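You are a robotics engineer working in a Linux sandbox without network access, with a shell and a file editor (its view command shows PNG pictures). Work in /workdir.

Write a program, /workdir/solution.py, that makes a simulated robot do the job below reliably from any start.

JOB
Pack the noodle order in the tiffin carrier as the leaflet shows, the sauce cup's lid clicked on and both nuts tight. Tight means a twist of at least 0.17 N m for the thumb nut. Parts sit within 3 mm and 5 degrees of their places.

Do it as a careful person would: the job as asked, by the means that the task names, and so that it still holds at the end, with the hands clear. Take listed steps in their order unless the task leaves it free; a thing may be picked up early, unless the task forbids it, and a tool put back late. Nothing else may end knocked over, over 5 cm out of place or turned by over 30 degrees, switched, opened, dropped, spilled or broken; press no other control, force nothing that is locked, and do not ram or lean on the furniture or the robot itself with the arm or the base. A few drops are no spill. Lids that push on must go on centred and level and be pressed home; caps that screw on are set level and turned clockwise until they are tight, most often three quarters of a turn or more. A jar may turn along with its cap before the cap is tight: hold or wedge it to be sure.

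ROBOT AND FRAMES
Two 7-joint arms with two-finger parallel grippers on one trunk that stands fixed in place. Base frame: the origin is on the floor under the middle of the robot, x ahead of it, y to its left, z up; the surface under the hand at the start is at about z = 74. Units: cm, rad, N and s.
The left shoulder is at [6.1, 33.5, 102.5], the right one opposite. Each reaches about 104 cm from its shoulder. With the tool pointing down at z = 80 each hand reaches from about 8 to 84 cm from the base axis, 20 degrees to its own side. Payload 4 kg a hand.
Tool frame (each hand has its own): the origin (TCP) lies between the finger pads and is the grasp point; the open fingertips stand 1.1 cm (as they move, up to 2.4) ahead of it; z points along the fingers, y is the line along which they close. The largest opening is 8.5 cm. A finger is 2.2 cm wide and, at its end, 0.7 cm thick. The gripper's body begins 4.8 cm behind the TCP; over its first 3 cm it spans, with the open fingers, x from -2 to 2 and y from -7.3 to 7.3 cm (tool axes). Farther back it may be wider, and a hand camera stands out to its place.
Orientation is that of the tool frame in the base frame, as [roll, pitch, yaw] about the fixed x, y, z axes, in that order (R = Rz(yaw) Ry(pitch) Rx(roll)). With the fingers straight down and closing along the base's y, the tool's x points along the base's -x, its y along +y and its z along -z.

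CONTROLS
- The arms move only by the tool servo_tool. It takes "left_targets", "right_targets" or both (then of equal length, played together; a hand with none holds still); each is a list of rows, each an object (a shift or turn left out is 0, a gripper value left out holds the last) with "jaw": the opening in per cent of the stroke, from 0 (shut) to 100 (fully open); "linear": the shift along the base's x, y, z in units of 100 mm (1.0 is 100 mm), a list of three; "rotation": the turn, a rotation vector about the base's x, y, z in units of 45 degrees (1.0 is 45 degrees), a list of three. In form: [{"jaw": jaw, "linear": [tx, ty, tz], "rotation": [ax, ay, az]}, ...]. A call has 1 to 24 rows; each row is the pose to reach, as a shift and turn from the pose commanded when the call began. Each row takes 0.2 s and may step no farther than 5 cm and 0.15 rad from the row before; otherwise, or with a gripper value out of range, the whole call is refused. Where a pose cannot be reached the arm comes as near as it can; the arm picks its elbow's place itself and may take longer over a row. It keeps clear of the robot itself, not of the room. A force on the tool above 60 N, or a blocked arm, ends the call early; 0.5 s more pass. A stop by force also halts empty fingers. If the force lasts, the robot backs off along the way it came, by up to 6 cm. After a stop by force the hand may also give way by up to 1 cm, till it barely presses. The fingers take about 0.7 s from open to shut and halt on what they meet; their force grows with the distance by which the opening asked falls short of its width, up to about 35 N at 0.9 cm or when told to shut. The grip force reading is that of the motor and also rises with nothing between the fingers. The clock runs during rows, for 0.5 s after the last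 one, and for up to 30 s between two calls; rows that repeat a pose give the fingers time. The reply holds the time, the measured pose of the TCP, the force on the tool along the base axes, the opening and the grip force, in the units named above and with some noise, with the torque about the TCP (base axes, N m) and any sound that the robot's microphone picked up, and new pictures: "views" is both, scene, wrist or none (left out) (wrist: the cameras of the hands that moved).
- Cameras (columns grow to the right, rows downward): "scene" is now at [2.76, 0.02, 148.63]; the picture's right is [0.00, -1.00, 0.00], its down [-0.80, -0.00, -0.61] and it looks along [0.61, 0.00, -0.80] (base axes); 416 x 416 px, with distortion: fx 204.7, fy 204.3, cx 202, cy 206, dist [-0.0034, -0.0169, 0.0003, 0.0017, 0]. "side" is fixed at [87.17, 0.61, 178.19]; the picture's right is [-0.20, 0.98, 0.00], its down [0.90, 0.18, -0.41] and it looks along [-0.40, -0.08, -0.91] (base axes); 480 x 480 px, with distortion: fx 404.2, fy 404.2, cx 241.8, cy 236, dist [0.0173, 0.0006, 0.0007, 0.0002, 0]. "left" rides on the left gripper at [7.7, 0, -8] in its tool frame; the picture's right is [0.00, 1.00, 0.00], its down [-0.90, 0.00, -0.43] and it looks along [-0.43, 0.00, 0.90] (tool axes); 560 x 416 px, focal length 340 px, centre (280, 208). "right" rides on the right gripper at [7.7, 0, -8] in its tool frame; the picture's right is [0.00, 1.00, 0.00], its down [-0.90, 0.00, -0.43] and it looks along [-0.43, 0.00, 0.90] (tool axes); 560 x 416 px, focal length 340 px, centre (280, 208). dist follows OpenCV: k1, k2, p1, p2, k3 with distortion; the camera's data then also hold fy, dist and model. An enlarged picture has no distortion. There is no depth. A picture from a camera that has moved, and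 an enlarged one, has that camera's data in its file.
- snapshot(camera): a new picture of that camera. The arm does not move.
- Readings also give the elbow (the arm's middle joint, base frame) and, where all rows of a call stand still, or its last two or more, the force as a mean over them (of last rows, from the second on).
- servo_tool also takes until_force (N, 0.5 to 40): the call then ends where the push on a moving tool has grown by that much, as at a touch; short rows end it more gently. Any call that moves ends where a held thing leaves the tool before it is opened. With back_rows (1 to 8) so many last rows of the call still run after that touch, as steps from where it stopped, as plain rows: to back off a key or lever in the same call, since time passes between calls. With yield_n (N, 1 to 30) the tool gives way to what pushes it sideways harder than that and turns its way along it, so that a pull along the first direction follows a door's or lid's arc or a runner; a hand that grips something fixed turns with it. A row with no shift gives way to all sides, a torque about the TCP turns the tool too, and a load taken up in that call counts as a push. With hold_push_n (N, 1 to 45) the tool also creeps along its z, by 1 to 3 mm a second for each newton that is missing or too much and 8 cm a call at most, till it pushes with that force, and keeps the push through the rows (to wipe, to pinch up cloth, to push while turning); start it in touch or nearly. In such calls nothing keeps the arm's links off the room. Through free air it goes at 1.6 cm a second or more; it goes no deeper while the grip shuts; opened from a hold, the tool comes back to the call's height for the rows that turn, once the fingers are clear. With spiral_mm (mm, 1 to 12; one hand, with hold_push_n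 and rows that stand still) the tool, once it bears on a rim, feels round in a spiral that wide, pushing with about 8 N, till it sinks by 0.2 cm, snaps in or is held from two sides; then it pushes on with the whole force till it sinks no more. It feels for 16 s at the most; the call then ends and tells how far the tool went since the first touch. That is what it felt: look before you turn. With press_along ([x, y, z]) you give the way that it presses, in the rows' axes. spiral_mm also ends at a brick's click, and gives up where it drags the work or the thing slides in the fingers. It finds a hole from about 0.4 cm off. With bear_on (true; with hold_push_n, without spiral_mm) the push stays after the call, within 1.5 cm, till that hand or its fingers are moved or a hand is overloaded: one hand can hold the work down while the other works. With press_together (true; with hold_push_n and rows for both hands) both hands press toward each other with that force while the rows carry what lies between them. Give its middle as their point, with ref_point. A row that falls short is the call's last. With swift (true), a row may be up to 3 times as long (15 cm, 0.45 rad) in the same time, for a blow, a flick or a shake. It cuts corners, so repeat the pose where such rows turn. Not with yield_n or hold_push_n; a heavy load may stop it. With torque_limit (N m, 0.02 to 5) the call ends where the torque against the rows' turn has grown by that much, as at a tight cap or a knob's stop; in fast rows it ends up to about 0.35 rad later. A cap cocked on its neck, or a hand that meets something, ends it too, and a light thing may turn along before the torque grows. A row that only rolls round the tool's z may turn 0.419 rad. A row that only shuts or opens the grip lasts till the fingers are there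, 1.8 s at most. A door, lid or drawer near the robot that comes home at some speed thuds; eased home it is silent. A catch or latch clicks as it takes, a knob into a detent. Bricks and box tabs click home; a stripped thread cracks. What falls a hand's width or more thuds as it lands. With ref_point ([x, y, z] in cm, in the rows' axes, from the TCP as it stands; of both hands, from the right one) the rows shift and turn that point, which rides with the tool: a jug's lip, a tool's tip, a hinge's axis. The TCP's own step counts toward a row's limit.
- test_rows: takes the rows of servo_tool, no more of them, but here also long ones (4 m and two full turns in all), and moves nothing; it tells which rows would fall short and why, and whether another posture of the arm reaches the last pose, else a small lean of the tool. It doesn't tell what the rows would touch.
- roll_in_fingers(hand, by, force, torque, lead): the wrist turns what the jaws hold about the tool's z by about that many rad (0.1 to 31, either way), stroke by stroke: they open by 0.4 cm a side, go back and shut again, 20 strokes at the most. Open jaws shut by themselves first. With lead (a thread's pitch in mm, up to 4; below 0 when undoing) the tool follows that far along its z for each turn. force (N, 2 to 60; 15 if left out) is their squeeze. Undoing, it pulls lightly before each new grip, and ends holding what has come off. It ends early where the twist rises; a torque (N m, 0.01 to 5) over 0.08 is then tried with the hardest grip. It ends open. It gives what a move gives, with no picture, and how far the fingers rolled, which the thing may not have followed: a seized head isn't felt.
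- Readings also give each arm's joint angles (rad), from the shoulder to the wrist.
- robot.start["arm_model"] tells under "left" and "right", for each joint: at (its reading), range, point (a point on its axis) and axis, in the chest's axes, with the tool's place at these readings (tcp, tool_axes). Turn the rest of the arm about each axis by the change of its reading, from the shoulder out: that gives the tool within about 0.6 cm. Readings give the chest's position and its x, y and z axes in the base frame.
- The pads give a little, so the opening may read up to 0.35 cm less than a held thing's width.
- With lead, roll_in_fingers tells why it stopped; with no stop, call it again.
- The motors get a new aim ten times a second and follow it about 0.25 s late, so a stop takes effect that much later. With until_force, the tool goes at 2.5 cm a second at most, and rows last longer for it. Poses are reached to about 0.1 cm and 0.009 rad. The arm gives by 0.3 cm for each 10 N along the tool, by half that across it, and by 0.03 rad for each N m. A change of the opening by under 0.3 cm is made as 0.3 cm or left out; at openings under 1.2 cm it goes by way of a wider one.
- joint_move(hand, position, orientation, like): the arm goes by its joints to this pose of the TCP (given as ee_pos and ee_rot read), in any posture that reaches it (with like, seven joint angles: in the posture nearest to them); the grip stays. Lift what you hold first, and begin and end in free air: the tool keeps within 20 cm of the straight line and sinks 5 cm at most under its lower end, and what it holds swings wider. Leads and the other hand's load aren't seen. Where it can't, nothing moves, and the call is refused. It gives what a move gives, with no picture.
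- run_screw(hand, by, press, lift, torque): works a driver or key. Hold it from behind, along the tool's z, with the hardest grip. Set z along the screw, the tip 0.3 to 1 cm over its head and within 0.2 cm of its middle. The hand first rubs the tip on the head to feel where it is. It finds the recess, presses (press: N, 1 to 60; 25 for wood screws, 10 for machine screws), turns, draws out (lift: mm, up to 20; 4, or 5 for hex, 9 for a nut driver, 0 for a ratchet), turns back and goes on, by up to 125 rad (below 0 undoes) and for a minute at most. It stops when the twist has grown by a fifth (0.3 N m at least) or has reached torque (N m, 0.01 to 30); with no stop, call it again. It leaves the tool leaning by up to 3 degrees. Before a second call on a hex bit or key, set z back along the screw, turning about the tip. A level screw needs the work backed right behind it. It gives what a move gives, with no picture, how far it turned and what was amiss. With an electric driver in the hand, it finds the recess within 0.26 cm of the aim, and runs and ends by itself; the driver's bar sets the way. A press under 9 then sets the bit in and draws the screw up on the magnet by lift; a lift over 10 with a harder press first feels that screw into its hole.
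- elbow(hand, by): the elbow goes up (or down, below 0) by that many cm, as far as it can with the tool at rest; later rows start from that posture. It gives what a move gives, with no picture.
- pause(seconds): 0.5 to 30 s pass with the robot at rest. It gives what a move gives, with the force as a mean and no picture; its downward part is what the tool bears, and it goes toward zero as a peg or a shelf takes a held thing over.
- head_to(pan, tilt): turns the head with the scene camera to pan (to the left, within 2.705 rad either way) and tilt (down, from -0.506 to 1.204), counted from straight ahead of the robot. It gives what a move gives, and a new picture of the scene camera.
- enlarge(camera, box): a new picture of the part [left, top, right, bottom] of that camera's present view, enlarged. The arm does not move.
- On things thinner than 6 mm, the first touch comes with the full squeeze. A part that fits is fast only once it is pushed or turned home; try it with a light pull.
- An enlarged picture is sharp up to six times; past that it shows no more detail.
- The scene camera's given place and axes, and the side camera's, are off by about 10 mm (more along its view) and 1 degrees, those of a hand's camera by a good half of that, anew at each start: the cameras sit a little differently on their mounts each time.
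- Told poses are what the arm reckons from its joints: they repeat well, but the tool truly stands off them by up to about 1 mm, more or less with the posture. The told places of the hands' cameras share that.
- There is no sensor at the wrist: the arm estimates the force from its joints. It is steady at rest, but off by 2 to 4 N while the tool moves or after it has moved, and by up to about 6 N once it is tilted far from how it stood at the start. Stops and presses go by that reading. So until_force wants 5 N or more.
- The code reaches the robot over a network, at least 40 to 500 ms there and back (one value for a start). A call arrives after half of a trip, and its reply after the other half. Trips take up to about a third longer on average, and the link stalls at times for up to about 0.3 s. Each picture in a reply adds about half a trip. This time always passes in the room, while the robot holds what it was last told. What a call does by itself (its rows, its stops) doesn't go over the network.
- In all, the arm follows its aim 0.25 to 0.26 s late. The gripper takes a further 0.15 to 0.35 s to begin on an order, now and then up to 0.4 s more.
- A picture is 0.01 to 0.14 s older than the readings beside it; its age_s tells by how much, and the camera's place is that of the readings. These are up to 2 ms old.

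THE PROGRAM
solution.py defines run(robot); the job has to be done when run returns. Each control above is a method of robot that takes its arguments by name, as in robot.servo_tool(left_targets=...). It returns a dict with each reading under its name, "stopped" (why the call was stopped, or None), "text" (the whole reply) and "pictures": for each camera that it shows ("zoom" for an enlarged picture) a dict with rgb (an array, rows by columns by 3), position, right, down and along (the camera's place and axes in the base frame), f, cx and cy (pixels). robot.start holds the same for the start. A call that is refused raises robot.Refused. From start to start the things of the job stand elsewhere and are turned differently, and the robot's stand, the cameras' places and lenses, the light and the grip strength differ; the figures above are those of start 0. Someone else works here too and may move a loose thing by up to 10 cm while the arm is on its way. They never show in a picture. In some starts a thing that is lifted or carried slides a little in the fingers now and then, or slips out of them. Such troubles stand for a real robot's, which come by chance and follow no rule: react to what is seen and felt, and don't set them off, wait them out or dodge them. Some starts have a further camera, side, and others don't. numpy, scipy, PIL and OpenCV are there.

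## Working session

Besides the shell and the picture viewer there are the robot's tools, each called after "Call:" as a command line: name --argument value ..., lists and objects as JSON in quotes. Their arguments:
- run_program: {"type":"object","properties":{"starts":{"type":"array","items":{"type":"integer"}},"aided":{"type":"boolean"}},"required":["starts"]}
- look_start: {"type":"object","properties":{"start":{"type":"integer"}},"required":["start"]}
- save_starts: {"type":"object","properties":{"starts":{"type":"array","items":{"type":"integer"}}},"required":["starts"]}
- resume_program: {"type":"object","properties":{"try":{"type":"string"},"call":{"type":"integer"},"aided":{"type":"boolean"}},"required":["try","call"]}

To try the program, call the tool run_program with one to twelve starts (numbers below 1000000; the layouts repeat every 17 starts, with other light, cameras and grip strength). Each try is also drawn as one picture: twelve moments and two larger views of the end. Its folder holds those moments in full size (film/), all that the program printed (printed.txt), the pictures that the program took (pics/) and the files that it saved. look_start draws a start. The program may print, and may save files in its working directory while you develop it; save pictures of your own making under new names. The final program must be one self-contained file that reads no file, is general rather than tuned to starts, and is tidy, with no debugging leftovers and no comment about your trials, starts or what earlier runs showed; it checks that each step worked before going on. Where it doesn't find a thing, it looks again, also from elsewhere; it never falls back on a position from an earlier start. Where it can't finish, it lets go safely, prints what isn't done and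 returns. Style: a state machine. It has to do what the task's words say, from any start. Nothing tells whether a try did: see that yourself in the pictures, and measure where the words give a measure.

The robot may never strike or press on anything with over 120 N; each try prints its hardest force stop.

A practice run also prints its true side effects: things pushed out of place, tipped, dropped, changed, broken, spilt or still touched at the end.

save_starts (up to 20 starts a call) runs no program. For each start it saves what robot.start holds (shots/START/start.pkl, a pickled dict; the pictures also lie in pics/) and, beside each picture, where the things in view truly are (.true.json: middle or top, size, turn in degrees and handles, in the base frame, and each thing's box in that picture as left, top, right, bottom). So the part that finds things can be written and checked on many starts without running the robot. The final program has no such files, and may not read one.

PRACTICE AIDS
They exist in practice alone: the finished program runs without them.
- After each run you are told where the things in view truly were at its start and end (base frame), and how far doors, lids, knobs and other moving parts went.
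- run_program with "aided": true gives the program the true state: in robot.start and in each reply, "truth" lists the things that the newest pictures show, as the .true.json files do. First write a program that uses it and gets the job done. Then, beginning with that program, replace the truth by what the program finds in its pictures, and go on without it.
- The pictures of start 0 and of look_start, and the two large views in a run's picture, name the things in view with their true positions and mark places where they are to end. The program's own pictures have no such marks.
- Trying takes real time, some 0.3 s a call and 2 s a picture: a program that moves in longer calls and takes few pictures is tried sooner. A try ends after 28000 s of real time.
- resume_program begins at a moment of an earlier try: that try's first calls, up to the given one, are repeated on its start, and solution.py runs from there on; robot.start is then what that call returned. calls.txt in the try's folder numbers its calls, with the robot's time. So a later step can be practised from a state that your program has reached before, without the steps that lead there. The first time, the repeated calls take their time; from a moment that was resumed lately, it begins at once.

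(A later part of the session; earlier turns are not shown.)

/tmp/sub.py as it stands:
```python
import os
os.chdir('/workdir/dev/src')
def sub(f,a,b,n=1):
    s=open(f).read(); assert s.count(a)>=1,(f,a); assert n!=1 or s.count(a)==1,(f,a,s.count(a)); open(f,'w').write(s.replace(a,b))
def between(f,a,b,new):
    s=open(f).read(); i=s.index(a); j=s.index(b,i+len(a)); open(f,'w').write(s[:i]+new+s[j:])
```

Call:
run_program --starts '[0,2,3,4,5,6,7,8,9,10,13,16]' --aided true

```text
start 0: the program ran to its end; ended at 1357 s after 616 calls; force stops 0; side effects: none; picture: runs/028_start0/film.png
truly, at the start (base frame, cm): tiffin frame middle [63.9, -1.0, 83.6], turned -5.0 degrees; green tin middle [43.7, 23.7, 76.6], turned 50.0 degrees; yellow tin middle [64.1, -21.3, 76.6], turned -123.0 degrees; red tin middle [64.7, 21.4, 76.6], turned -98.0 degrees; meatball skewer middle [48.7, -4.6, 76.0], turned -5.0 degrees; noodle nest middle [41.9, -14.6, 75.9], turned 68.0 degrees; chilli sauce cup middle [48.4, -38.0, 75.4], turned -62.0 degrees; tiffin lid middle [46.7, -26.6, 75.2], turned 168.0 degrees; carrying handle middle [56.7, 38.2, 77.5], turned -167.0 degrees; cup lid middle [68.6, -40.5, 74.5], turned -67.0 degrees; thumb nut middle [40.1, -41.5, 74.7], turned 150.0 degrees; thumb nut middle [50.9, -45.3, 74.7], turned -58.0 degrees; serving board middle [44.0, -3.0, 74.4], turned -90.0 degrees; handle board middle [28.7, -69.3, 81.3], turned -90.0 degrees
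truly, at the end (base frame, cm): tiffin frame middle [60.4, 5.8, 83.6], turned 65.0 degrees; green tin middle [60.5, 5.9, 77.4], turned -114.0 degrees; yellow tin middle [60.5, 5.8, 82.2], turned 66.0 degrees; red tin middle [60.4, 5.9, 87.0], turned 65.0 degrees; meatball skewer middle [60.6, 5.8, 76.8], turned 67.0 degrees; noodle nest middle [60.0, 6.3, 81.7], turned -63.0 degrees; chilli sauce cup middle [59.7, 6.7, 86.5], turned -88.0 degrees; tiffin lid middle [60.4, 6.1, 90.2], turned 152.0 degrees; carrying handle middle [60.4, 5.9, 93.5], turned 65.0 degrees; cup lid middle [59.7, 6.6, 87.8], turned -122.0 degrees; thumb nut middle [63.3, 12.0, 92.7], turned -119.0 degrees; thumb nut middle [56.5, -13.6, 74.7], turned -72.0 degrees; handle board middle [28.7, -69.3, 81.3], turned -90.0 degrees; table number middle [23.7, -69.3, 79.3], turned -90.0 degrees; tomato sauce bottle middle [13.0, -61.3, 81.0], turned -90.0 degrees; slotted stand middle [26.5, -69.3, 76.0], turned -90.0 degrees
SET_IN: a part slipped out of the right hand
CHECK: the first nut is not where it was
SCREW_ON: the nut does not go onto its rod
SCREW_ON: the nut does not go onto its rod
SCREW_ON: the nut does not go onto its rod
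SCREW_ON: the nut does not go onto its rod
SCREW_ON: the nut does not go onto its rod
SCREW_ON: the nut does not go onto its rod
SCREW_ON: the nut does not go onto its rod
Not done: nut on the left rod; left nut run down; nut on the right rod; right nut run down; right nut tight; left nut tight

start 2: the program ran to its end; ended at 896 s after 425 calls; force stops 0; side effects: none; picture: runs/028_start2/film.png
truly, at the start (base frame, cm): tiffin frame middle [73.5, -10.9, 83.6], turned -19.0 degrees; green tin middle [55.1, 16.7, 76.6], turned 7.0 degrees; yellow tin middle [73.9, -28.9, 76.6], turned -91.0 degrees; red tin middle [71.9, 7.6, 76.6], turned -81.0 degrees; meatball skewer middle [48.3, -23.2, 75.3], turned 89.0 degrees; noodle nest middle [55.1, -13.2, 76.2], turned -31.0 degrees; chilli sauce cup middle [60.1, -48.8, 75.4], turned 62.0 degrees; tiffin lid middle [58.5, -27.5, 75.2], turned -9.0 degrees; carrying handle middle [64.8, 35.7, 77.5], turned 45.0 degrees; cup lid middle [72.1, -42.4, 74.5], turned -81.0 degrees; thumb nut middle [83.0, -50.1, 74.7], turned 47.0 degrees; thumb nut middle [56.9, -37.6, 74.7], turned 84.0 degrees; serving board middle [55.0, -2.9, 74.4], turned -106.0 degrees; handle board middle [38.7, -74.3, 81.3], turned -90.0 degrees
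truly, at the end (base frame, cm): tiffin frame middle [64.4, -8.7, 83.6], turned -98.0 degrees; green tin middle [64.5, -8.7, 77.4], turned -98.0 degrees; yellow tin middle [64.5, -8.8, 82.2], turned -98.0 degrees; red tin middle [64.4, -8.7, 87.0], turned -98.0 degrees; meatball skewer middle [64.5, -8.7, 76.8], turned 83.0 degrees; noodle nest middle [64.5, -8.7, 81.7], turned -143.0 degrees; chilli sauce cup middle [64.4, -8.7, 86.5], turned 23.0 degrees; tiffin lid middle [64.5, -8.7, 90.2], turned -48.0 degrees; carrying handle middle [64.4, -8.8, 93.5], turned -99.0 degrees; cup lid middle [64.4, -8.7, 87.7], turned -117.0 degrees; thumb nut middle [65.4, -2.0, 92.8], turned -143.0 degrees; thumb nut middle [63.5, -15.5, 93.3], turned -97.0 degrees; tomato sauce bottle middle [23.0, -66.3, 81.0], turned -90.0 degrees; handle board middle [38.7, -74.3, 81.3], turned -90.0 degrees; table number middle [33.7, -74.3, 79.3], turned -90.0 degrees; slotted stand middle [36.5, -74.3, 76.0], turned -90.0 degrees
TAKE: the skewer is not where it was
CHECK: the second nut is not where it was
SIGHT: the frame is not where it was
SIGHT: the frame is not where it was
SIGHT: the frame is not where it was
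SIGHT: the frame is not where it was
Not done: nut on the right rod; right nut run down; right nut tight; left nut tight

start 3: the program ran to its end; ended at 1128 s after 431 calls; force stops 0; side effects: none; picture: runs/028_start3/film.png
truly, at the start (base frame, cm): tiffin frame middle [63.3, -3.6, 83.6], turned -118.0 degrees; green tin middle [44.8, 26.5, 76.6], turned 5.0 degrees; yellow tin middle [66.8, -25.3, 76.6], turned -96.0 degrees; red tin middle [64.9, 16.8, 76.6], turned -106.0 degrees; meatball skewer middle [47.4, 9.2, 76.1], turned 13.0 degrees; noodle nest middle [37.5, -2.9, 75.9], turned -135.0 degrees; chilli sauce cup middle [45.5, -36.8, 75.4], turned 172.0 degrees; tiffin lid middle [51.9, -22.5, 75.2], turned -24.0 degrees; carrying handle middle [59.0, 35.9, 77.5], turned 77.0 degrees; cup lid middle [53.6, -40.7, 74.5], turned 22.0 degrees; thumb nut middle [39.5, -35.7, 74.7], turned 24.0 degrees; thumb nut middle [64.2, -41.7, 74.7], turned -133.0 degrees; serving board middle [43.5, 0.5, 74.4], turned -91.0 degrees
truly, at the end (base frame, cm): tiffin frame middle [58.2, -4.0, 83.6], turned -113.0 degrees; green tin middle [58.2, -4.1, 77.4], turned 67.0 degrees; yellow tin middle [58.2, -4.0, 82.2], turned -113.0 degrees; red tin middle [58.2, -4.1, 87.0], turned -113.0 degrees; meatball skewer middle [58.2, -4.3, 76.8], turned 66.0 degrees; noodle nest middle [58.2, -4.1, 81.7], turned -129.0 degrees; chilli sauce cup middle [58.4, -4.0, 86.5], turned 178.0 degrees; tiffin lid middle [58.3, -4.2, 90.2], turned -17.0 degrees; carrying handle middle [58.2, -4.0, 93.4], turned 67.0 degrees; cup lid middle [58.4, -4.1, 87.7], turned 29.0 degrees; thumb nut middle [60.8, 2.3, 92.7], turned 119.0 degrees; thumb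 nut middle [55.6, -10.3, 92.7], turned 31.0 degrees; handle board middle [28.7, -69.3, 81.3], turned -90.0 degrees; table number middle [23.7, -69.3, 79.3], turned -90.0 degrees; slotted stand middle [26.5, -69.3, 76.0], turned -90.0 degrees; noodle tray middle [57.0, 66.5, 74.9], turned -90.0 degrees
TAKE: the handle is not where it was
The order is packed and both nuts are tight.

start 4: the program ran to its end; ended at 1203 s after 608 calls; force stops 0; side effects: none; picture: runs/028_start4/film.png
truly, at the start (base frame, cm): tiffin frame middle [63.4, -0.4, 83.6], turned 91.0 degrees; green tin middle [47.3, 26.3, 76.6], turned -72.0 degrees; yellow tin middle [63.4, -21.3, 76.6], turned -93.0 degrees; red tin middle [64.9, 18.9, 76.6], turned -98.0 degrees; meatball skewer middle [47.4, 6.9, 75.8], turned 28.0 degrees; noodle nest middle [45.8, -8.0, 76.2], turned -110.0 degrees; chilli sauce cup middle [42.6, -37.0, 75.4], turned -125.0 degrees; tiffin lid middle [45.0, -24.7, 75.2], turned -148.0 degrees; carrying handle middle [66.6, 36.5, 77.5], turned -4.0 degrees; cup lid middle [73.1, -41.8, 74.5], turned -176.0 degrees; thumb nut middle [58.3, -37.2, 74.7], turned -157.0 degrees; thumb nut middle [69.4, -35.4, 74.7], turned -136.0 degrees; serving board middle [41.9, -2.0, 74.4], turned -86.0 degrees; leaflet middle [83.0, -6.2, 87.3], turned -89.0 degrees
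truly, at the end (base frame, cm): tiffin frame middle [59.2, 0.3, 83.6], turned 66.0 degrees; green tin middle [59.2, 0.3, 77.4], turned 67.0 degrees; yellow tin middle [59.2, 0.3, 82.2], turned -114.0 degrees; red tin middle [59.1, 0.3, 87.0], turned -114.0 degrees; meatball skewer middle [59.2, 0.3, 76.8], turned -115.0 degrees; noodle nest middle [59.1, 0.3, 81.7], turned -89.0 degrees; chilli sauce cup middle [59.2, 0.4, 86.5], turned -118.0 degrees; tiffin lid middle [59.1, 0.3, 90.2], turned -171.0 degrees; carrying handle middle [59.3, 0.3, 93.5], turned 66.0 degrees; cup lid middle [59.3, 0.4, 87.8], turned -154.0 degrees; thumb nut middle [54.8, -15.2, 74.7], turned 137.0 degrees; thumb nut middle [61.9, 6.5, 92.6], turned 155.0 degrees; handle board middle [28.7, -69.3, 81.3], turned -90.0 degrees; table number middle [23.7, -69.3, 79.3], turned -90.0 degrees; tomato sauce bottle middle [13.0, -61.3, 81.0], turned -90.0 degrees; slotted stand middle [26.5, -69.3, 76.0], turned -90.0 degrees
CHECK: the first nut is not where it was
SCREW_ON: the nut does not go onto its rod
SCREW_ON: the nut does not go onto its rod
SCREW_ON: the nut does not go onto its rod
SCREW_ON: the nut does not go onto its rod
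SCREW_ON: the nut does not go onto its rod
SCREW_ON: the nut does not go onto its rod
SCREW_ON: the nut does not go onto its rod
Not done: nut on the left rod; left nut run down; nut on the right rod; right nut run down; right nut tight; left nut tight

start 5: the program ran to its end; ended at 714 s after 442 calls; force stops 0; side effects: none; picture: runs/028_start5/film.png
truly, at the start (base frame, cm): tiffin frame middle [66.2, -4.5, 83.6], turned -167.0 degrees; green tin middle [53.0, 21.5, 76.6], turned 91.0 degrees; yellow tin middle [69.6, -26.0, 76.6], turned -80.0 degrees; red tin middle [70.5, 19.0, 76.6], turned -66.0 degrees; meatball skewer middle [46.5, 3.3, 76.1], turned -171.0 degrees; noodle nest middle [50.3, -11.1, 76.2], turned -91.0 degrees; chilli sauce cup middle [49.3, -38.1, 75.4], turned 16.0 degrees; tiffin lid middle [54.2, -24.6, 75.2], turned -80.0 degrees; carrying handle middle [56.8, 39.8, 77.5], turned 135.0 degrees; cup lid middle [90.3, -31.9, 74.5], turned 71.0 degrees; thumb nut middle [56.1, -40.6, 74.7], turned 112.0 degrees; thumb nut middle [67.5, -37.9, 74.7], turned 164.0 degrees; serving board middle [49.8, -1.1, 74.4], turned -97.0 degrees; handle board middle [33.7, -69.3, 81.3], turned -90.0 degrees
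truly, at the end (base frame, cm): tiffin frame middle [62.6, -6.6, 83.6], turned -92.0 degrees; green tin middle [62.7, -6.7, 77.4], turned -92.0 degrees; yellow tin middle [62.7, -6.6, 82.2], turned -92.0 degrees; red tin middle [62.7, -6.7, 87.0], turned -92.0 degrees; meatball skewer middle [62.6, -6.7, 76.8], turned -93.0 degrees; noodle nest middle [62.8, -6.6, 81.7], turned -30.0 degrees; chilli sauce cup middle [62.7, -6.6, 86.5], turned 44.0 degrees; tiffin lid middle [62.7, -6.7, 90.2], turned -82.0 degrees; carrying handle middle [50.4, 11.5, 75.4], turned 177.0 degrees; cup lid middle [62.7, -6.6, 87.8], turned 114.0 degrees; thumb nut middle [56.1, -40.6, 74.7], turned 112.0 degrees; thumb nut middle [67.5, -37.9, 74.7], turned 164.0 degrees; handle board middle [33.7, -69.3, 81.3], turned -90.0 degrees; tomato sauce bottle middle [18.0, -61.3, 81.0], turned -90.0 degrees; table number middle [28.7, -69.3, 79.3], turned -90.0 degrees; slotted stand middle [31.5, -69.3, 76.0], turned -90.0 degrees
THREAD: a part slipped out of the left hand
TAKE: the handle is not where it was
TAKE: the handle is not where it was
TAKE: the handle is not where it was
TAKE: the handle is not where it was
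Not done: handle on the rods; nut on the left rod; left nut run down; nut on the right rod; right nut run down; right nut tight; left nut tight

start 6: the program ran to its end; ended at 894 s after 423 calls; force stops 0; side effects: none; picture: runs/028_start6/film.png
truly, at the start (base frame, cm): tiffin frame middle [59.1, -2.6, 83.6], turned -119.0 degrees; green tin middle [46.3, 25.5, 76.6], turned -96.0 degrees; yellow tin middle [63.0, -23.8, 76.6], turned -90.0 degrees; red tin middle [61.7, 17.3, 76.6], turned -88.0 degrees; meatball skewer middle [38.2, 3.1, 75.8], turned 125.0 degrees; noodle nest middle [44.0, -11.3, 76.2], turned 171.0 degrees; chilli sauce cup middle [47.0, -40.0, 75.4], turned 97.0 degrees; tiffin lid middle [47.2, -22.7, 75.2], turned 19.0 degrees; carrying handle middle [66.2, 31.0, 77.5], turned -21.0 degrees; cup lid middle [55.7, -37.0, 74.5], turned -155.0 degrees; thumb nut middle [78.8, -37.8, 74.7], turned 171.0 degrees; thumb nut middle [65.0, -37.8, 74.7], turned 68.0 degrees; serving board middle [43.7, -2.7, 74.4], turned -88.0 degrees
truly, at the end (base frame, cm): tiffin frame middle [56.9, -3.4, 83.6], turned -147.0 degrees; green tin middle [57.0, -3.4, 77.4], turned -148.0 degrees; yellow tin middle [56.8, -3.5, 82.2], turned -147.0 degrees; red tin middle [56.8, -3.4, 87.0], turned 33.0 degrees; meatball skewer middle [57.0, -3.4, 76.8], turned -148.0 degrees; noodle nest middle [56.8, -3.4, 81.7], turned 143.0 degrees; chilli sauce cup middle [56.9, -3.4, 86.5], turned 70.0 degrees; tiffin lid middle [56.9, -3.5, 90.2], turned -8.0 degrees; carrying handle middle [56.8, -3.5, 93.5], turned 32.0 degrees; cup lid middle [57.0, -3.3, 87.8], turned -166.0 degrees; thumb nut middle [51.2, -7.1, 93.2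], turned -132.0 degrees; thumb nut middle [62.6, 0.2, 92.8], turned -3.0 degrees; handle board middle [28.7, -69.3, 81.3], turned -90.0 degrees; table number middle [23.7, -69.3, 79.3], turned -90.0 degrees; tomato sauce bottle middle [13.0, -61.3, 81.0], turned -90.0 degrees; slotted stand middle [26.5, -69.3, 76.0], turned -90.0 degrees
SET_IN: the noodle nest has slid too far in the fingers
TAKE: the cup lid is not where it was
CHECK: the second nut is not where it was
SIGHT: the frame is not where it was
SIGHT: the frame is not where it was
SIGHT: the frame is not where it was
SIGHT: the frame is not where it was
Not done: nut on the right rod; right nut run down; right nut tight; left nut tight

start 7: the program ran to its end; ended at 262 s after 118 calls; force stops 0; side effects: none; picture: runs/028_start7/film.png
truly, at the start (base frame, cm): tiffin frame middle [61.1, -2.6, 83.6], turned 5.0 degrees; green tin middle [43.9, 24.1, 76.6], turned 66.0 degrees; yellow tin middle [62.8, -23.9, 76.6], turned -121.0 degrees; red tin middle [62.9, 16.3, 76.6], turned -71.0 degrees; meatball skewer middle [40.3, -0.2, 76.1], turned 24.0 degrees; noodle nest middle [42.0, -9.9, 76.2], turned -99.0 degrees; chilli sauce cup middle [48.6, -35.0, 75.4], turned 95.0 degrees; tiffin lid middle [46.0, -21.7, 75.2], turned -90.0 degrees; carrying handle middle [68.3, 32.9, 77.5], turned 147.0 degrees; cup lid middle [60.2, -40.9, 74.5], turned 169.0 degrees; thumb nut middle [69.9, -40.2, 74.7], turned 10.0 degrees; thumb nut middle [78.7, -41.1, 74.7], turned 92.0 degrees; serving board middle [42.9, -3.8, 74.4], turned -99.0 degrees; leaflet middle [85.2, -8.9, 87.3], turned -88.0 degrees
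truly, at the end (base frame, cm): tiffin frame middle [61.1, -2.6, 83.6], turned 5.0 degrees; green tin middle [43.9, 24.1, 76.6], turned 66.0 degrees; yellow tin middle [62.8, -23.9, 76.6], turned -121.0 degrees; red tin middle [62.9, 16.3, 76.6], turned -71.0 degrees; meatball skewer middle [40.3, -0.2, 76.1], turned 24.0 degrees; noodle nest middle [42.0, -9.9, 76.2], turned -99.0 degrees; chilli sauce cup middle [48.6, -35.0, 75.4], turned 95.0 degrees; tiffin lid middle [46.0, -21.7, 75.2], turned -90.0 degrees; carrying handle middle [68.3, 32.9, 77.5], turned 147.0 degrees; cup lid middle [60.2, -40.9, 74.5], turned 169.0 degrees; thumb nut middle [69.9, -40.2, 74.7], turned 10.0 degrees; thumb nut middle [78.7, -41.1, 74.7], turned 92.0 degrees; handle board middle [28.7, -69.3, 81.3], turned -90.0 degrees; table number middle [23.7, -69.3, 79.3], turned -90.0 degrees; slotted stand middle [26.5, -69.3, 76.0], turned -90.0 degrees; noodle tray middle [57.0, 66.5, 74.9], turned -90.0 degrees
TAKE: the right arm fell short
TAKE: the right arm fell short
TAKE: the right arm fell short
TAKE: the right arm fell short
TAKE: the right arm fell short
TAKE: the right arm fell short
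TAKE: the right arm fell short
TAKE: the right arm fell short
TAKE: the right arm fell short
Not done: stand the frame within reach; green tin on the rods; skewer in the green tin; yellow tin on the rods; noodle nest in the yellow tin; red tin on the rods; sauce cup in the red tin; cup lid on the cup; cup lid clicked on; tiffin lid on the red tin; handle on the rods; nut on the left rod; left nut run down; nut on the right rod; right nut run down; right nut tight; left nut tight

start 8: the program ran to its end; ended at 897 s after 390 calls; force stops 8, the hardest at 82 N; side effects: none; picture: runs/028_start8/film.png
truly, at the start (base frame, cm): tiffin frame middle [63.2, 4.1, 83.6], turned 177.0 degrees; green tin middle [46.0, 16.9, 76.6], turned -91.0 degrees; yellow tin middle [65.4, -24.5, 76.6], turned 94.0 degrees; red tin middle [68.4, 27.0, 76.6], turned -55.0 degrees; meatball skewer middle [37.3, -4.8, 75.3], turned 79.0 degrees; noodle nest middle [55.9, -8.7, 75.4], turned 173.0 degrees; chilli sauce cup middle [39.7, -41.5, 75.4], turned -47.0 degrees; tiffin lid middle [44.4, -22.5, 75.2], turned -146.0 degrees; carrying handle middle [49.4, 35.4, 77.5], turned 100.0 degrees; cup lid middle [64.4, -40.4, 74.5], turned -125.0 degrees; thumb nut middle [54.9, -19.4, 74.7], turned 171.0 degrees; thumb nut middle [50.0, -34.2, 74.7], turned -144.0 degrees; serving board middle [44.0, -3.0, 74.4], turned -90.0 degrees; leaflet middle [87.1, -8.4, 87.3], turned -97.0 degrees
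truly, at the end (base frame, cm): tiffin frame middle [55.7, 3.0, 83.6], turned 79.0 degrees; green tin middle [55.8, 3.0, 77.4], turned 79.0 degrees; yellow tin middle [55.8, 3.1, 82.2], turned 79.0 degrees; red tin middle [55.6, 3.1, 87.0], turned -101.0 degrees; meatball skewer middle [55.7, 2.9, 76.8], turned 78.0 degrees; noodle nest middle [56.5, 3.5, 81.7], turned -152.0 degrees; chilli sauce cup middle [57.4, 4.0, 86.5], turned -93.0 degrees; tiffin lid middle [55.7, 3.1, 90.2], turned 179.0 degrees; carrying handle middle [55.8, 2.9, 93.5], turned 79.0 degrees; cup lid middle [57.4, 4.0, 87.8], turned -171.0 degrees; thumb nut middle [54.5, -3.7, 93.3], turned 25.0 degrees; thumb nut middle [57.0, 9.7, 92.8], turned 147.0 degrees; handle board middle [28.7, -69.3, 81.3], turned -90.0 degrees; table number middle [23.7, -69.3, 79.3], turned -90.0 degrees; tomato sauce bottle middle [13.0, -61.3, 81.0], turned -90.0 degrees; slotted stand middle [26.5, -69.3, 76.0], turned -90.0 degrees
CHECK: the second nut is not where it was
TAKE: the right arm was stopped: stopped in row 17 (right hand): the force on the tool passed its limit at 64 N (the readings are from after the stop); the commanded pose is now the measured one
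TAKE: the right arm was stopped: stopped in row 17 (right hand): the force on the tool passed its limit at 62 N (the readings are from after the stop); the commanded pose is now the measured one
TAKE: the right arm was stopped: stopped in row 17 (right hand): the force on the tool passed its limit at 62 N (the readings are from after the stop); the commanded pose is now the measured one
TAKE: the right arm was stopped: stopped in row 2 (right hand): the force on the tool passed its limit at 74 N (the readings are from after the stop); the commanded pose is now the measured one
TAKE: the right arm was stopped: stopped in row 2 (right hand): the force on the tool passed its limit at 82 N (the readings are from after the stop); the commanded pose is now the measured one
TAKE: the right arm was stopped: stopped in row 17 (right hand): the force on the tool passed its limit at 62 N (the readings are from after the stop); the commanded pose is now the measured one
TAKE: the right arm was stopped: stopped in row 17 (right hand): the force on the tool passed its limit at 62 N (the readings are from after the stop); the commanded pose is now the measured one
TAKE: the right arm was stopped: stopped in row 17 (right hand): the force on the tool passed its limit at 64 N (the readings are from after the stop); the commanded pose is now the measured one
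Not done: nut on the right rod; right nut run down; right nut tight; left nut tight

start 9: the program ran to its end; ended at 328 s after 178 calls; force stops 0; side effects: none; picture: runs/028_start9/film.png
truly, at the start (base frame, cm): tiffin frame middle [60.0, 1.7, 83.6], turned 108.0 degrees; green tin middle [46.9, 20.9, 76.6], turned -157.0 degrees; yellow tin middle [64.7, -25.6, 76.6], turned -79.0 degrees; red tin middle [66.3, 25.6, 76.6], turned 77.0 degrees; meatball skewer middle [40.9, 3.3, 76.0], turned 156.0 degrees; noodle nest middle [41.3, -31.7, 75.4], turned -179.0 degrees; chilli sauce cup middle [52.4, -35.1, 75.4], turned -115.0 degrees; tiffin lid middle [45.1, -19.2, 75.2], turned 0.0 degrees; carrying handle middle [50.1, 38.5, 77.5], turned 136.0 degrees; cup lid middle [81.4, -30.0, 74.5], turned -179.0 degrees; thumb nut middle [74.8, -40.3, 74.7], turned -174.0 degrees; thumb nut middle [57.9, -13.5, 74.7], turned -72.0 degrees; serving board middle [45.1, -1.4, 74.4], turned -95.0 degrees
truly, at the end (base frame, cm): tiffin frame middle [60.0, 1.7, 83.6], turned 108.0 degrees; green tin middle [60.0, 1.6, 77.4], turned 108.0 degrees; yellow tin middle [64.7, -25.6, 76.6], turned -79.0 degrees; red tin middle [66.3, 25.6, 76.6], turned 77.0 degrees; meatball skewer middle [59.8, 1.5, 76.8], turned 106.0 degrees; noodle nest middle [41.3, -31.7, 75.4], turned -179.0 degrees; chilli sauce cup middle [52.4, -35.1, 75.4], turned -115.0 degrees; tiffin lid middle [45.1, -19.2, 75.2], turned 0.0 degrees; carrying handle middle [50.1, 38.5, 77.5], turned 136.0 degrees; cup lid middle [81.4, -30.0, 74.5], turned -179.0 degrees; thumb nut middle [74.8, -40.3, 74.7], turned -174.0 degrees; thumb nut middle [57.9, -13.5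, 74.7], turned -72.0 degrees; handle board middle [28.7, -69.3, 81.3], turned -90.0 degrees; table number middle [23.7, -69.3, 79.3], turned -90.0 degrees; tomato sauce bottle middle [13.0, -61.3, 81.0], turned -90.0 degrees; slotted stand middle [26.5, -69.3, 76.0], turned -90.0 degrees
CORRECT: a part slipped out of the left hand
no way is free to carry the skewer
no way is free to carry the skewer
no way is free to carry the skewer
Not done: skewer in the green tin; yellow tin on the rods; noodle nest in the yellow tin; red tin on the rods; sauce cup in the red tin; cup lid on the cup; cup lid clicked on; tiffin lid on the red tin; handle on the rods; nut on the left rod; left nut run down; nut on the right rod; right nut run down; right nut tight; left nut tight

start 10: the program ran to its end; ended at 1363 s after 660 calls; force stops 0; side effects: none; picture: runs/028_start10/film.png
truly, at the start (base frame, cm): tiffin frame middle [68.0, -3.7, 83.6], turned -106.0 degrees; green tin middle [49.9, 19.3, 76.6], turned -89.0 degrees; yellow tin middle [67.3, -24.4, 76.6], turned -87.0 degrees; red tin middle [68.7, 17.4, 76.6], turned -103.0 degrees; meatball skewer middle [44.4, 4.3, 76.1], turned 41.0 degrees; noodle nest middle [48.4, -10.4, 76.2], turned 81.0 degrees; chilli sauce cup middle [45.3, -42.8, 75.4], turned -47.0 degrees; tiffin lid middle [52.4, -22.1, 75.2], turned -79.0 degrees; carrying handle middle [53.6, 32.7, 77.5], turned 18.0 degrees; cup lid middle [63.6, -41.6, 74.5], turned 50.0 degrees; thumb nut middle [83.1, -39.4, 74.7], turned -165.0 degrees; thumb nut middle [56.6, -31.7, 74.7], turned 168.0 degrees; serving board middle [47.9, -1.5, 74.4], turned -90.0 degrees
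truly, at the end (base frame, cm): tiffin frame middle [65.0, -2.0, 83.6], turned -139.0 degrees; green tin middle [65.0, -2.1, 77.4], turned 41.0 degrees; yellow tin middle [65.0, -1.9, 82.2], turned 41.0 degrees; red tin middle [65.0, -2.0, 87.0], turned -139.0 degrees; meatball skewer middle [65.1, -2.0, 76.8], turned 41.0 degrees; noodle nest middle [65.1, -1.9, 81.7], turned 78.0 degrees; chilli sauce cup middle [65.1, -2.0, 86.5], turned -66.0 degrees; tiffin lid middle [65.0, -2.1, 90.2], turned -128.0 degrees; carrying handle middle [65.2, -1.9, 93.7], turned -140.0 degrees; cup lid middle [65.1, -2.0, 87.7], turned 31.0 degrees; thumb nut middle [83.1, -39.4, 74.7], turned -165.0 degrees; thumb nut middle [70.2, 2.4, 92.6], turned 66.0 degrees; handle board middle [33.7, -69.3, 81.3], turned -90.0 degrees; tomato sauce bottle middle [18.0, -61.3, 81.0], turned -90.0 degrees; table number middle [28.7, -69.3, 79.3], turned -90.0 degrees; slotted stand middle [31.5, -69.3, 76.0], turned -90.0 degrees
CHECK: the first nut is not where it was
no way is free to carry the first nut
no way is free to carry the first nut
no way is free to carry the first nut
no way is free to carry the first nut
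no way is free to carry the first nut
no way is free to carry the first nut
no way is free to carry the first nut
no way is free to carry the first nut
Not done: nut on the left rod; left nut run down; nut on the right rod; right nut run down; right nut tight; left nut tight

start 13: the program ran to its end; ended at 739 s after 369 calls; force stops 0; side effects: none; picture: runs/028_start13/film.png
truly, at the start (base frame, cm): tiffin frame middle [58.0, -5.7, 83.6], turned 87.0 degrees; green tin middle [43.8, 22.1, 76.6], turned 100.0 degrees; yellow tin middle [77.0, -36.4, 76.6], turned -136.0 degrees; red tin middle [60.7, 17.1, 76.6], turned 7.0 degrees; meatball skewer middle [42.8, -3.8, 76.1], turned -44.0 degrees; noodle nest middle [41.1, -13.0, 76.0], turned 171.0 degrees; chilli sauce cup middle [70.9, -16.0, 75.4], turned -95.0 degrees; tiffin lid middle [45.9, -31.2, 75.2], turned -49.0 degrees; carrying handle middle [62.5, 33.8, 77.5], turned 94.0 degrees; cup lid middle [61.1, -21.0, 74.5], turned -3.0 degrees; thumb nut middle [48.4, -42.0, 74.7], turned 81.0 degrees; thumb nut middle [71.9, -2.6, 74.7], turned 26.0 degrees; serving board middle [42.3, -2.1, 74.4], turned -96.0 degrees
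truly, at the end (base frame, cm): tiffin frame middle [58.0, -5.7, 83.6], turned 87.0 degrees; green tin middle [57.9, -5.8, 77.4], turned -93.0 degrees; yellow tin middle [58.0, -5.7, 82.2], turned -93.0 degrees; red tin middle [60.7, 17.1, 76.6], turned 7.0 degrees; meatball skewer middle [57.8, -5.8, 76.8], turned -93.0 degrees; noodle nest middle [59.5, -4.5, 81.7], turned -160.0 degrees; chilli sauce cup middle [70.9, -16.0, 75.4], turned -95.0 degrees; tiffin lid middle [45.9, -31.2, 75.2], turned -49.0 degrees; carrying handle middle [62.5, 33.8, 77.5], turned 94.0 degrees; cup lid middle [61.1, -21.0, 74.5], turned -3.0 degrees; thumb nut middle [48.4, -42.0, 74.7], turned 81.0 degrees; thumb nut middle [71.9, -2.6, 74.7], turned 26.0 degrees; handle board middle [28.7, -69.3, 81.3], turned -90.0 degrees; table number middle [23.7, -69.3, 79.3], turned -90.0 degrees; tomato sauce bottle middle [13.0, -61.3, 81.0], turned -90.0 degrees; slotted stand middle [26.5, -69.3, 76.0], turned -90.0 degrees
SET_IN: the noodle nest has slid too far in the fingers
TAKE: a part slipped out of the right hand
no way is free to carry the noodle nest
Not done: noodle nest in the yellow tin; red tin on the rods; sauce cup in the red tin; cup lid on the cup; cup lid clicked on; tiffin lid on the red tin; handle on the rods; nut on the left rod; left nut run down; nut on the right rod; right nut run down; right nut tight; left nut tight

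start 16: the program ran to its end; ended at 539 s after 265 calls; force stops 0; side effects: tf noodles broken; picture: runs/028_start16/film.png
truly, at the start (base frame, cm): tiffin frame middle [68.0, -0.9, 83.6], turned -77.0 degrees; green tin middle [48.7, 20.5, 76.6], turned -101.0 degrees; yellow tin middle [69.1, -19.4, 76.6], turned 13.0 degrees; red tin middle [66.5, 20.6, 76.6], turned -70.0 degrees; meatball skewer middle [43.6, -1.6, 75.2], turned -80.0 degrees; noodle nest middle [53.9, -5.1, 76.2], turned -171.0 degrees; chilli sauce cup middle [48.2, -41.1, 75.4], turned 71.0 degrees; tiffin lid middle [52.5, -22.5, 75.2], turned -85.0 degrees; carrying handle middle [57.5, 34.7, 77.5], turned 16.0 degrees; cup lid middle [60.1, -34.7, 74.5], turned -70.0 degrees; thumb nut middle [61.9, -42.8, 74.7], turned -166.0 degrees; thumb nut middle [70.5, -34.7, 74.7], turned 45.0 degrees; serving board middle [51.6, -3.6, 74.4], turned -91.0 degrees; leaflet middle [93.1, -0.8, 87.3], turned -78.0 degrees
truly, at the end (base frame, cm): tiffin frame middle [62.8, 5.6, 83.6], turned -92.0 degrees; green tin middle [62.8, 5.6, 77.4], turned -92.0 degrees; yellow tin middle [62.9, 5.7, 82.2], turned 88.0 degrees; red tin middle [66.5, 20.6, 76.6], turned -70.0 degrees; meatball skewer middle [62.7, 5.6, 76.7], turned -92.0 degrees; noodle nest middle [53.8, -5.3, 76.2], turned -171.0 degrees; chilli sauce cup middle [48.2, -41.1, 75.4], turned 71.0 degrees; tiffin lid middle [52.5, -22.5, 75.2], turned -85.0 degrees; carrying handle middle [57.5, 34.7, 77.5], turned 16.0 degrees; cup lid middle [60.1, -34.7, 74.5], turned -70.0 degrees; thumb nut middle [61.9, -42.8, 74.7], turned -166.0 degrees; thumb nut middle [70.5, -34.7, 74.7], turned 45.0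 degrees; handle board middle [33.7, -69.3, 81.3], turned -90.0 degrees; tomato sauce bottle middle [18.0, -61.3, 81.0], turned -90.0 degrees; table number middle [28.7, -69.3, 79.3], turned -90.0 degrees; slotted stand middle [31.5, -69.3, 76.0], turned -90.0 degrees
TAKE: the green tin is not where it was
TAKE: a part slipped out of the left hand
TAKE: a part slipped out of the left hand
TAKE: the noodle nest is not where it was
TAKE: the noodle nest is not where it was
TAKE: the noodle nest is not where it was
TAKE: a part slipped out of the left hand
TAKE: the noodle nest is not where it was
Not done: noodle nest in the yellow tin; red tin on the rods; sauce cup in the red tin; cup lid on the cup; cup lid clicked on; tiffin lid on the red tin; handle on the rods; nut on the left rod; left nut run down; nut on the right rod; right nut run down; right nut tight; left nut tight
```

```bash
cd /workdir
cat > dev/lg.sh <<'E'
#!/bin/bash
# lg.sh run from to [grep]
awk -v a=$2 -v b=$3 '$1>=a && $1<=b' /workdir/runs/$1/log.txt | sed -E 's/q467.*sw [-0-9]*//; s/([0-9]\.[0-9]{3})[0-9]+/\1/g; s/ +/ /g; s/\[ /[/g; s/ \]/]/g; s/^ ?([0-9]+) [0-9.]+/\1/; s/stopped in row ([0-9]+) \([a-z]+ hand\):/S\1/; s/the torque grew by the amount asked.*/TQ/; s/ wall [0-9]+//; s/ servo//' | grep -v '== CHOOSE\|== PLAN' | grep -E "${4:-.}" | if [ -z "$L" ]; then sed -E 's/ lean \[[^]]*\]//; s/ Tz [-0-9.]+//'; else cat; fi | cut -c1-${W:-190}
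E
for s in 0 2 3 4 6 8 10; do echo "-- $s"; grep -A4 -E '== CHECK (first|second) nut' runs/028_start$s/log.txt | grep -E 'match|TRUTH thumb|ERROR' | head -6 | cut -c1-150;  grep roll_ runs/028_start$s/log.txt | sed -E 's/.*(rolled)/\1/' | tr '\n' ';'; echo; done; tail -qn3 runs/028_start{0,3}/log.txt | grep wall;  grep -h 'FINISH' runs/028*/log.txt
```

```text
-- 0
 334  687.9    match 0.86 <56.46 9.95 92.52 yaw -107.7 tilt 0.2> moved [-0.12 -0.07  0.07] [ 0.15 -0.01  0.16]
 334  687.9    TRUTH thumb nut [56.5, 10.0, 93.2] -54.0 0 [92.5, 93.9]
 334  687.9    ERROR first nut <0.10 -0.09 0.07 yaw 0.2 tilt 0.2> base <58.07 3.38 74.00 yaw -77.4 tilt 0.0>
 344  849.1    match 0.12 <56.58 9.84 92.24 yaw -108.0 tilt 0.1> moved [-0.   -0.18  0.19] [ 0.14  0.03 -0.13]
 344  849.1    match 0.08 <57.41 9.47 92.40 yaw -108.1 tilt 0.7> moved [ 0.83 -0.55  0.35] [-0.73  0.15 -0.25]
 344  849.1    TRUTH thumb nut [62.7, 11.6, 92.9] -105.0 1 [92.2, 93.6]
rolled: 10.996 | strokes: 5;rolled: 16.005 | strokes: 6;rolled: 15.708 | strokes: 6;rolled: 0.0 | strokes: 0 | stopped: the grip shut on nothing;
-- 2
 319  549.9    match 0.96 <63.47 -0.25 92.38 yaw 136.1 tilt 0.1> moved [-0.05  0.07 -0.07] [-0.06 -0.06  0.17]
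 319  549.9    TRUTH thumb nut [63.5, -0.3, 93.1] 89.0 0 [92.4, 93.8]
 319  549.9    ERROR first nut <0.08 -0.02 -0.07 yaw 0.2 tilt 0.1> base <65.34 -6.86 74.00 yaw 105.6 tilt 0.0>
 327  688.2    match 0.96 <63.47 -0.18 92.02 yaw 135.9 tilt 0.3> moved [-0.05  0.13 -0.03] [ 0.17  0.23 -0.04]
 327  688.2    TRUTH thumb nut [63.5, -0.2, 92.8] -119.0 0 [92.1, 93.5]
 327  688.2    ERROR first nut <0.12 -0.06 -0.03 yaw -0.0 tilt 0.3> base <65.34 -6.86 74.00 yaw 105.6 tilt 0.0>
rolled: 10.996 | strokes: 5;rolled: 14.137 | strokes: 6;rolled: 8.796 | strokes: 7 | stopped: it turns too hard, or the strokes slip, at about 0.44 N m;rolled: 1.047 | strokes: 1 | stopped: the grip shut on nothing;
-- 3
 345  621.3    match 0.98 <60.30 2.80 92.40 yaw -136.0 tilt 0.0> moved [ 0.19 -0.09 -0.05] [ 0.    0.02 -0.07]
 345  621.3    TRUTH thumb nut [60.3, 2.8, 93.1] 158.0 0 [92.4, 93.8]
 345  621.3    ERROR first nut <-0.07 0.20 -0.05 yaw -0.1 tilt 0.0> base <58.31 -3.67 74.00 yaw -105.3 tilt 0.0>
 353  755.4    match 0.94 <60.31 2.83 92.04 yaw -136.0 tilt 0.2> moved [ 0.21 -0.06 -0.01] [-0.07  0.17 -0.06]
 353  755.4    TRUTH thumb nut [60.4, 2.9, 92.8] -48.0 0 [92.1, 93.5]
 353  755.4    ERROR first nut <-0.10 0.19 -0.01 yaw -0.1 tilt 0.2> base <58.31 -3.67 74.00 yaw -105.3 tilt 0.0>
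rolled: 10.996 | strokes: 5;rolled: 15.708 | strokes: 6;rolled: 6.754 | strokes: 7 | stopped: it turns too hard, or the strokes slip, at about 0.38 N m;rolled: 10.996 | strokes: 5;rolled: 13.614 | strokes: 5;rolled: 15.062 | strokes: 9 | stopped: it turns too hard, or the strokes slip, at about 0.52 N m;
-- 4
 298  543.1    match 0.94 <58.00 5.53 92.33 yaw -90.9 tilt 0.2> moved [ 0.16  0.01 -0.12] [-0.18  0.02  0.01]
 298  543.1    TRUTH thumb nut [58.0, 5.6, 93.1] 38.0 0 [92.4, 93.8]
 298  543.1    ERROR first nut <-0.01 0.16 -0.12 yaw 0.0 tilt 0.2> base <57.78 -1.28 74.00 yaw 89.4 tilt 0.0>
 306  685.9    match 0.06 <57.75 5.57 92.04 yaw -90.9 tilt 0.2> moved [-0.09  0.05 -0.01] [-0.23 -0.01  0.02]
 306  685.9    match 0.10 <57.40 5.51 92.30 yaw -90.9 tilt 0.7> moved [-0.45 -0.01  0.25] [ 0.69  0.16 -0.  ]
 306  685.9    TRUTH thumb nut [61.9, 6.5, 92.6] 158.0 0 [91.9, 93.3]
rolled: 10.996 | strokes: 5;rolled: 16.005 | strokes: 6;rolled: 12.915 | strokes: 5 | stopped: the grip shut on nothing;
-- 6
 322  570.4    match 0.94 <62.50 3.36 92.37 yaw -118.9 tilt 0.1> moved [ 0.04 -0.01 -0.08] [-0.06  0.09 -0.07]
 322  570.4    TRUTH thumb nut [62.5, 3.4, 93.1] -138.0 0 [92.4, 93.8]
 322  570.4    ERROR first nut <-0.01 0.04 -0.08 yaw -0.1 tilt 0.1> base <59.21 -2.60 74.00 yaw 61.5 tilt 0.0>
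 330  692.7    match 1.00 <62.70 3.36 92.04 yaw -118.8 tilt 0.2> moved [ 0.24 -0.01 -0.01] [-0.23  0.06  0.1 ]
 330  692.7    TRUTH thumb nut [62.7, 3.4, 92.8] 25.0 0 [92.1, 93.5]
 330  692.7    ERROR first nut <-0.10 0.22 -0.01 yaw 0.1 tilt 0.2> base <59.21 -2.60 74.00 yaw 61.5 tilt 0.0>
rolled: 10.996 | strokes: 5;rolled: 16.005 | strokes: 6;rolled: 6.336 | strokes: 5 | stopped: it turns too hard, or the strokes slip, at about 0.22 N m;rolled: 4.363 | strokes: 2 | stopped: the grip shut on nothing;
-- 8
 310  576.1    match 0.98 <55.41 10.84 92.45 yaw -105.8 tilt 0.2> moved [0.28 0.17 0.  ] [-0.15 -0.05 -0.03]
 310  576.1    TRUTH thumb nut [55.4, 11.0, 93.1] 20.0 0 [92.4, 93.8]
 310  576.1    ERROR first nut <-0.24 0.23 0.00 yaw -0.0 tilt 0.2> base <56.74 4.06 74.00 yaw 103.8 tilt 0.0>
 319  700.8    match 0.94 <55.46 10.89 92.04 yaw -105.7 tilt 0.2> moved [ 0.34  0.23 -0.01] [-0.14  0.1   0.16]
 319  700.8    TRUTH thumb nut [55.4, 11.1, 92.8] 169.0 0 [92.1, 93.5]
 338  753.9    match 0.12 <58.35 -2.27 92.42 yaw 103.7 tilt 0.2> moved [-0.01 -0.13 -0.03] [ 0.18  0.05 -0.09]
rolled: 10.996 | strokes: 5;rolled: 16.005 | strokes: 6;rolled: 6.65 | strokes: 5 | stopped: it turns too hard, or the strokes slip, at about 0.37 N m;rolled: 1.047 | strokes: 1 | stopped: the grip shut on nothing;
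-- 10
 294  508.0    match 1.00 <61.94 1.53 92.36 yaw -121.2 tilt 0.0> moved [-0.07 -0.15 -0.09] [ 0.04 -0.01  0.17]
 294  508.0    TRUTH thumb nut [62.0, 1.6, 93.2] -36.0 0 [92.5, 93.9]
 294  508.0    ERROR first nut <0.17 0.02 -0.09 yaw 0.2 tilt 0.0> base <61.85 -5.12 74.00 yaw -91.4 tilt 0.0>
 304  680.0    match 0.10 <62.03 1.48 92.30 yaw -121.3 tilt 0.0> moved [ 0.01 -0.2   0.25] [-0.02 -0.    0.05]
 304  680.0    match 0.08 <62.79 1.34 92.93 yaw -121.5 tilt 0.4> moved [ 0.78 -0.34  0.88] [-0.42 -0.12 -0.13]
 304  680.0    TRUTH thumb nut [70.1, 1.6, 93.1] 73.0 3 [92.3, 93.9]
rolled: 10.996 | strokes: 5;rolled: 15.882 | strokes: 6;rolled: 15.708 | strokes: 6;rolled: 3.142 | strokes: 2 | stopped: the grip shut on nothing;
 613 1346.7 == FINISH first nut wall 1627
 659 1349.8 == FINISH first nut wall 1606
 368  718.8 == FINISH noodle nest wall 917
 264  537.1 == FINISH noodle nest wall 698
 424  892.7 == FINISH second nut wall 1101
 428 1120.3 == FINISH  wall 1390
 605 1193.8 == FINISH first nut wall 1503
 441  707.5 == FINISH handle wall 917
 423  893.6 == FINISH second nut wall 1167
 117  259.7 == FINISH frame wall 306
 389  894.7 == FINISH second nut wall 1242
 177  316.9 == FINISH skewer wall 437
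```

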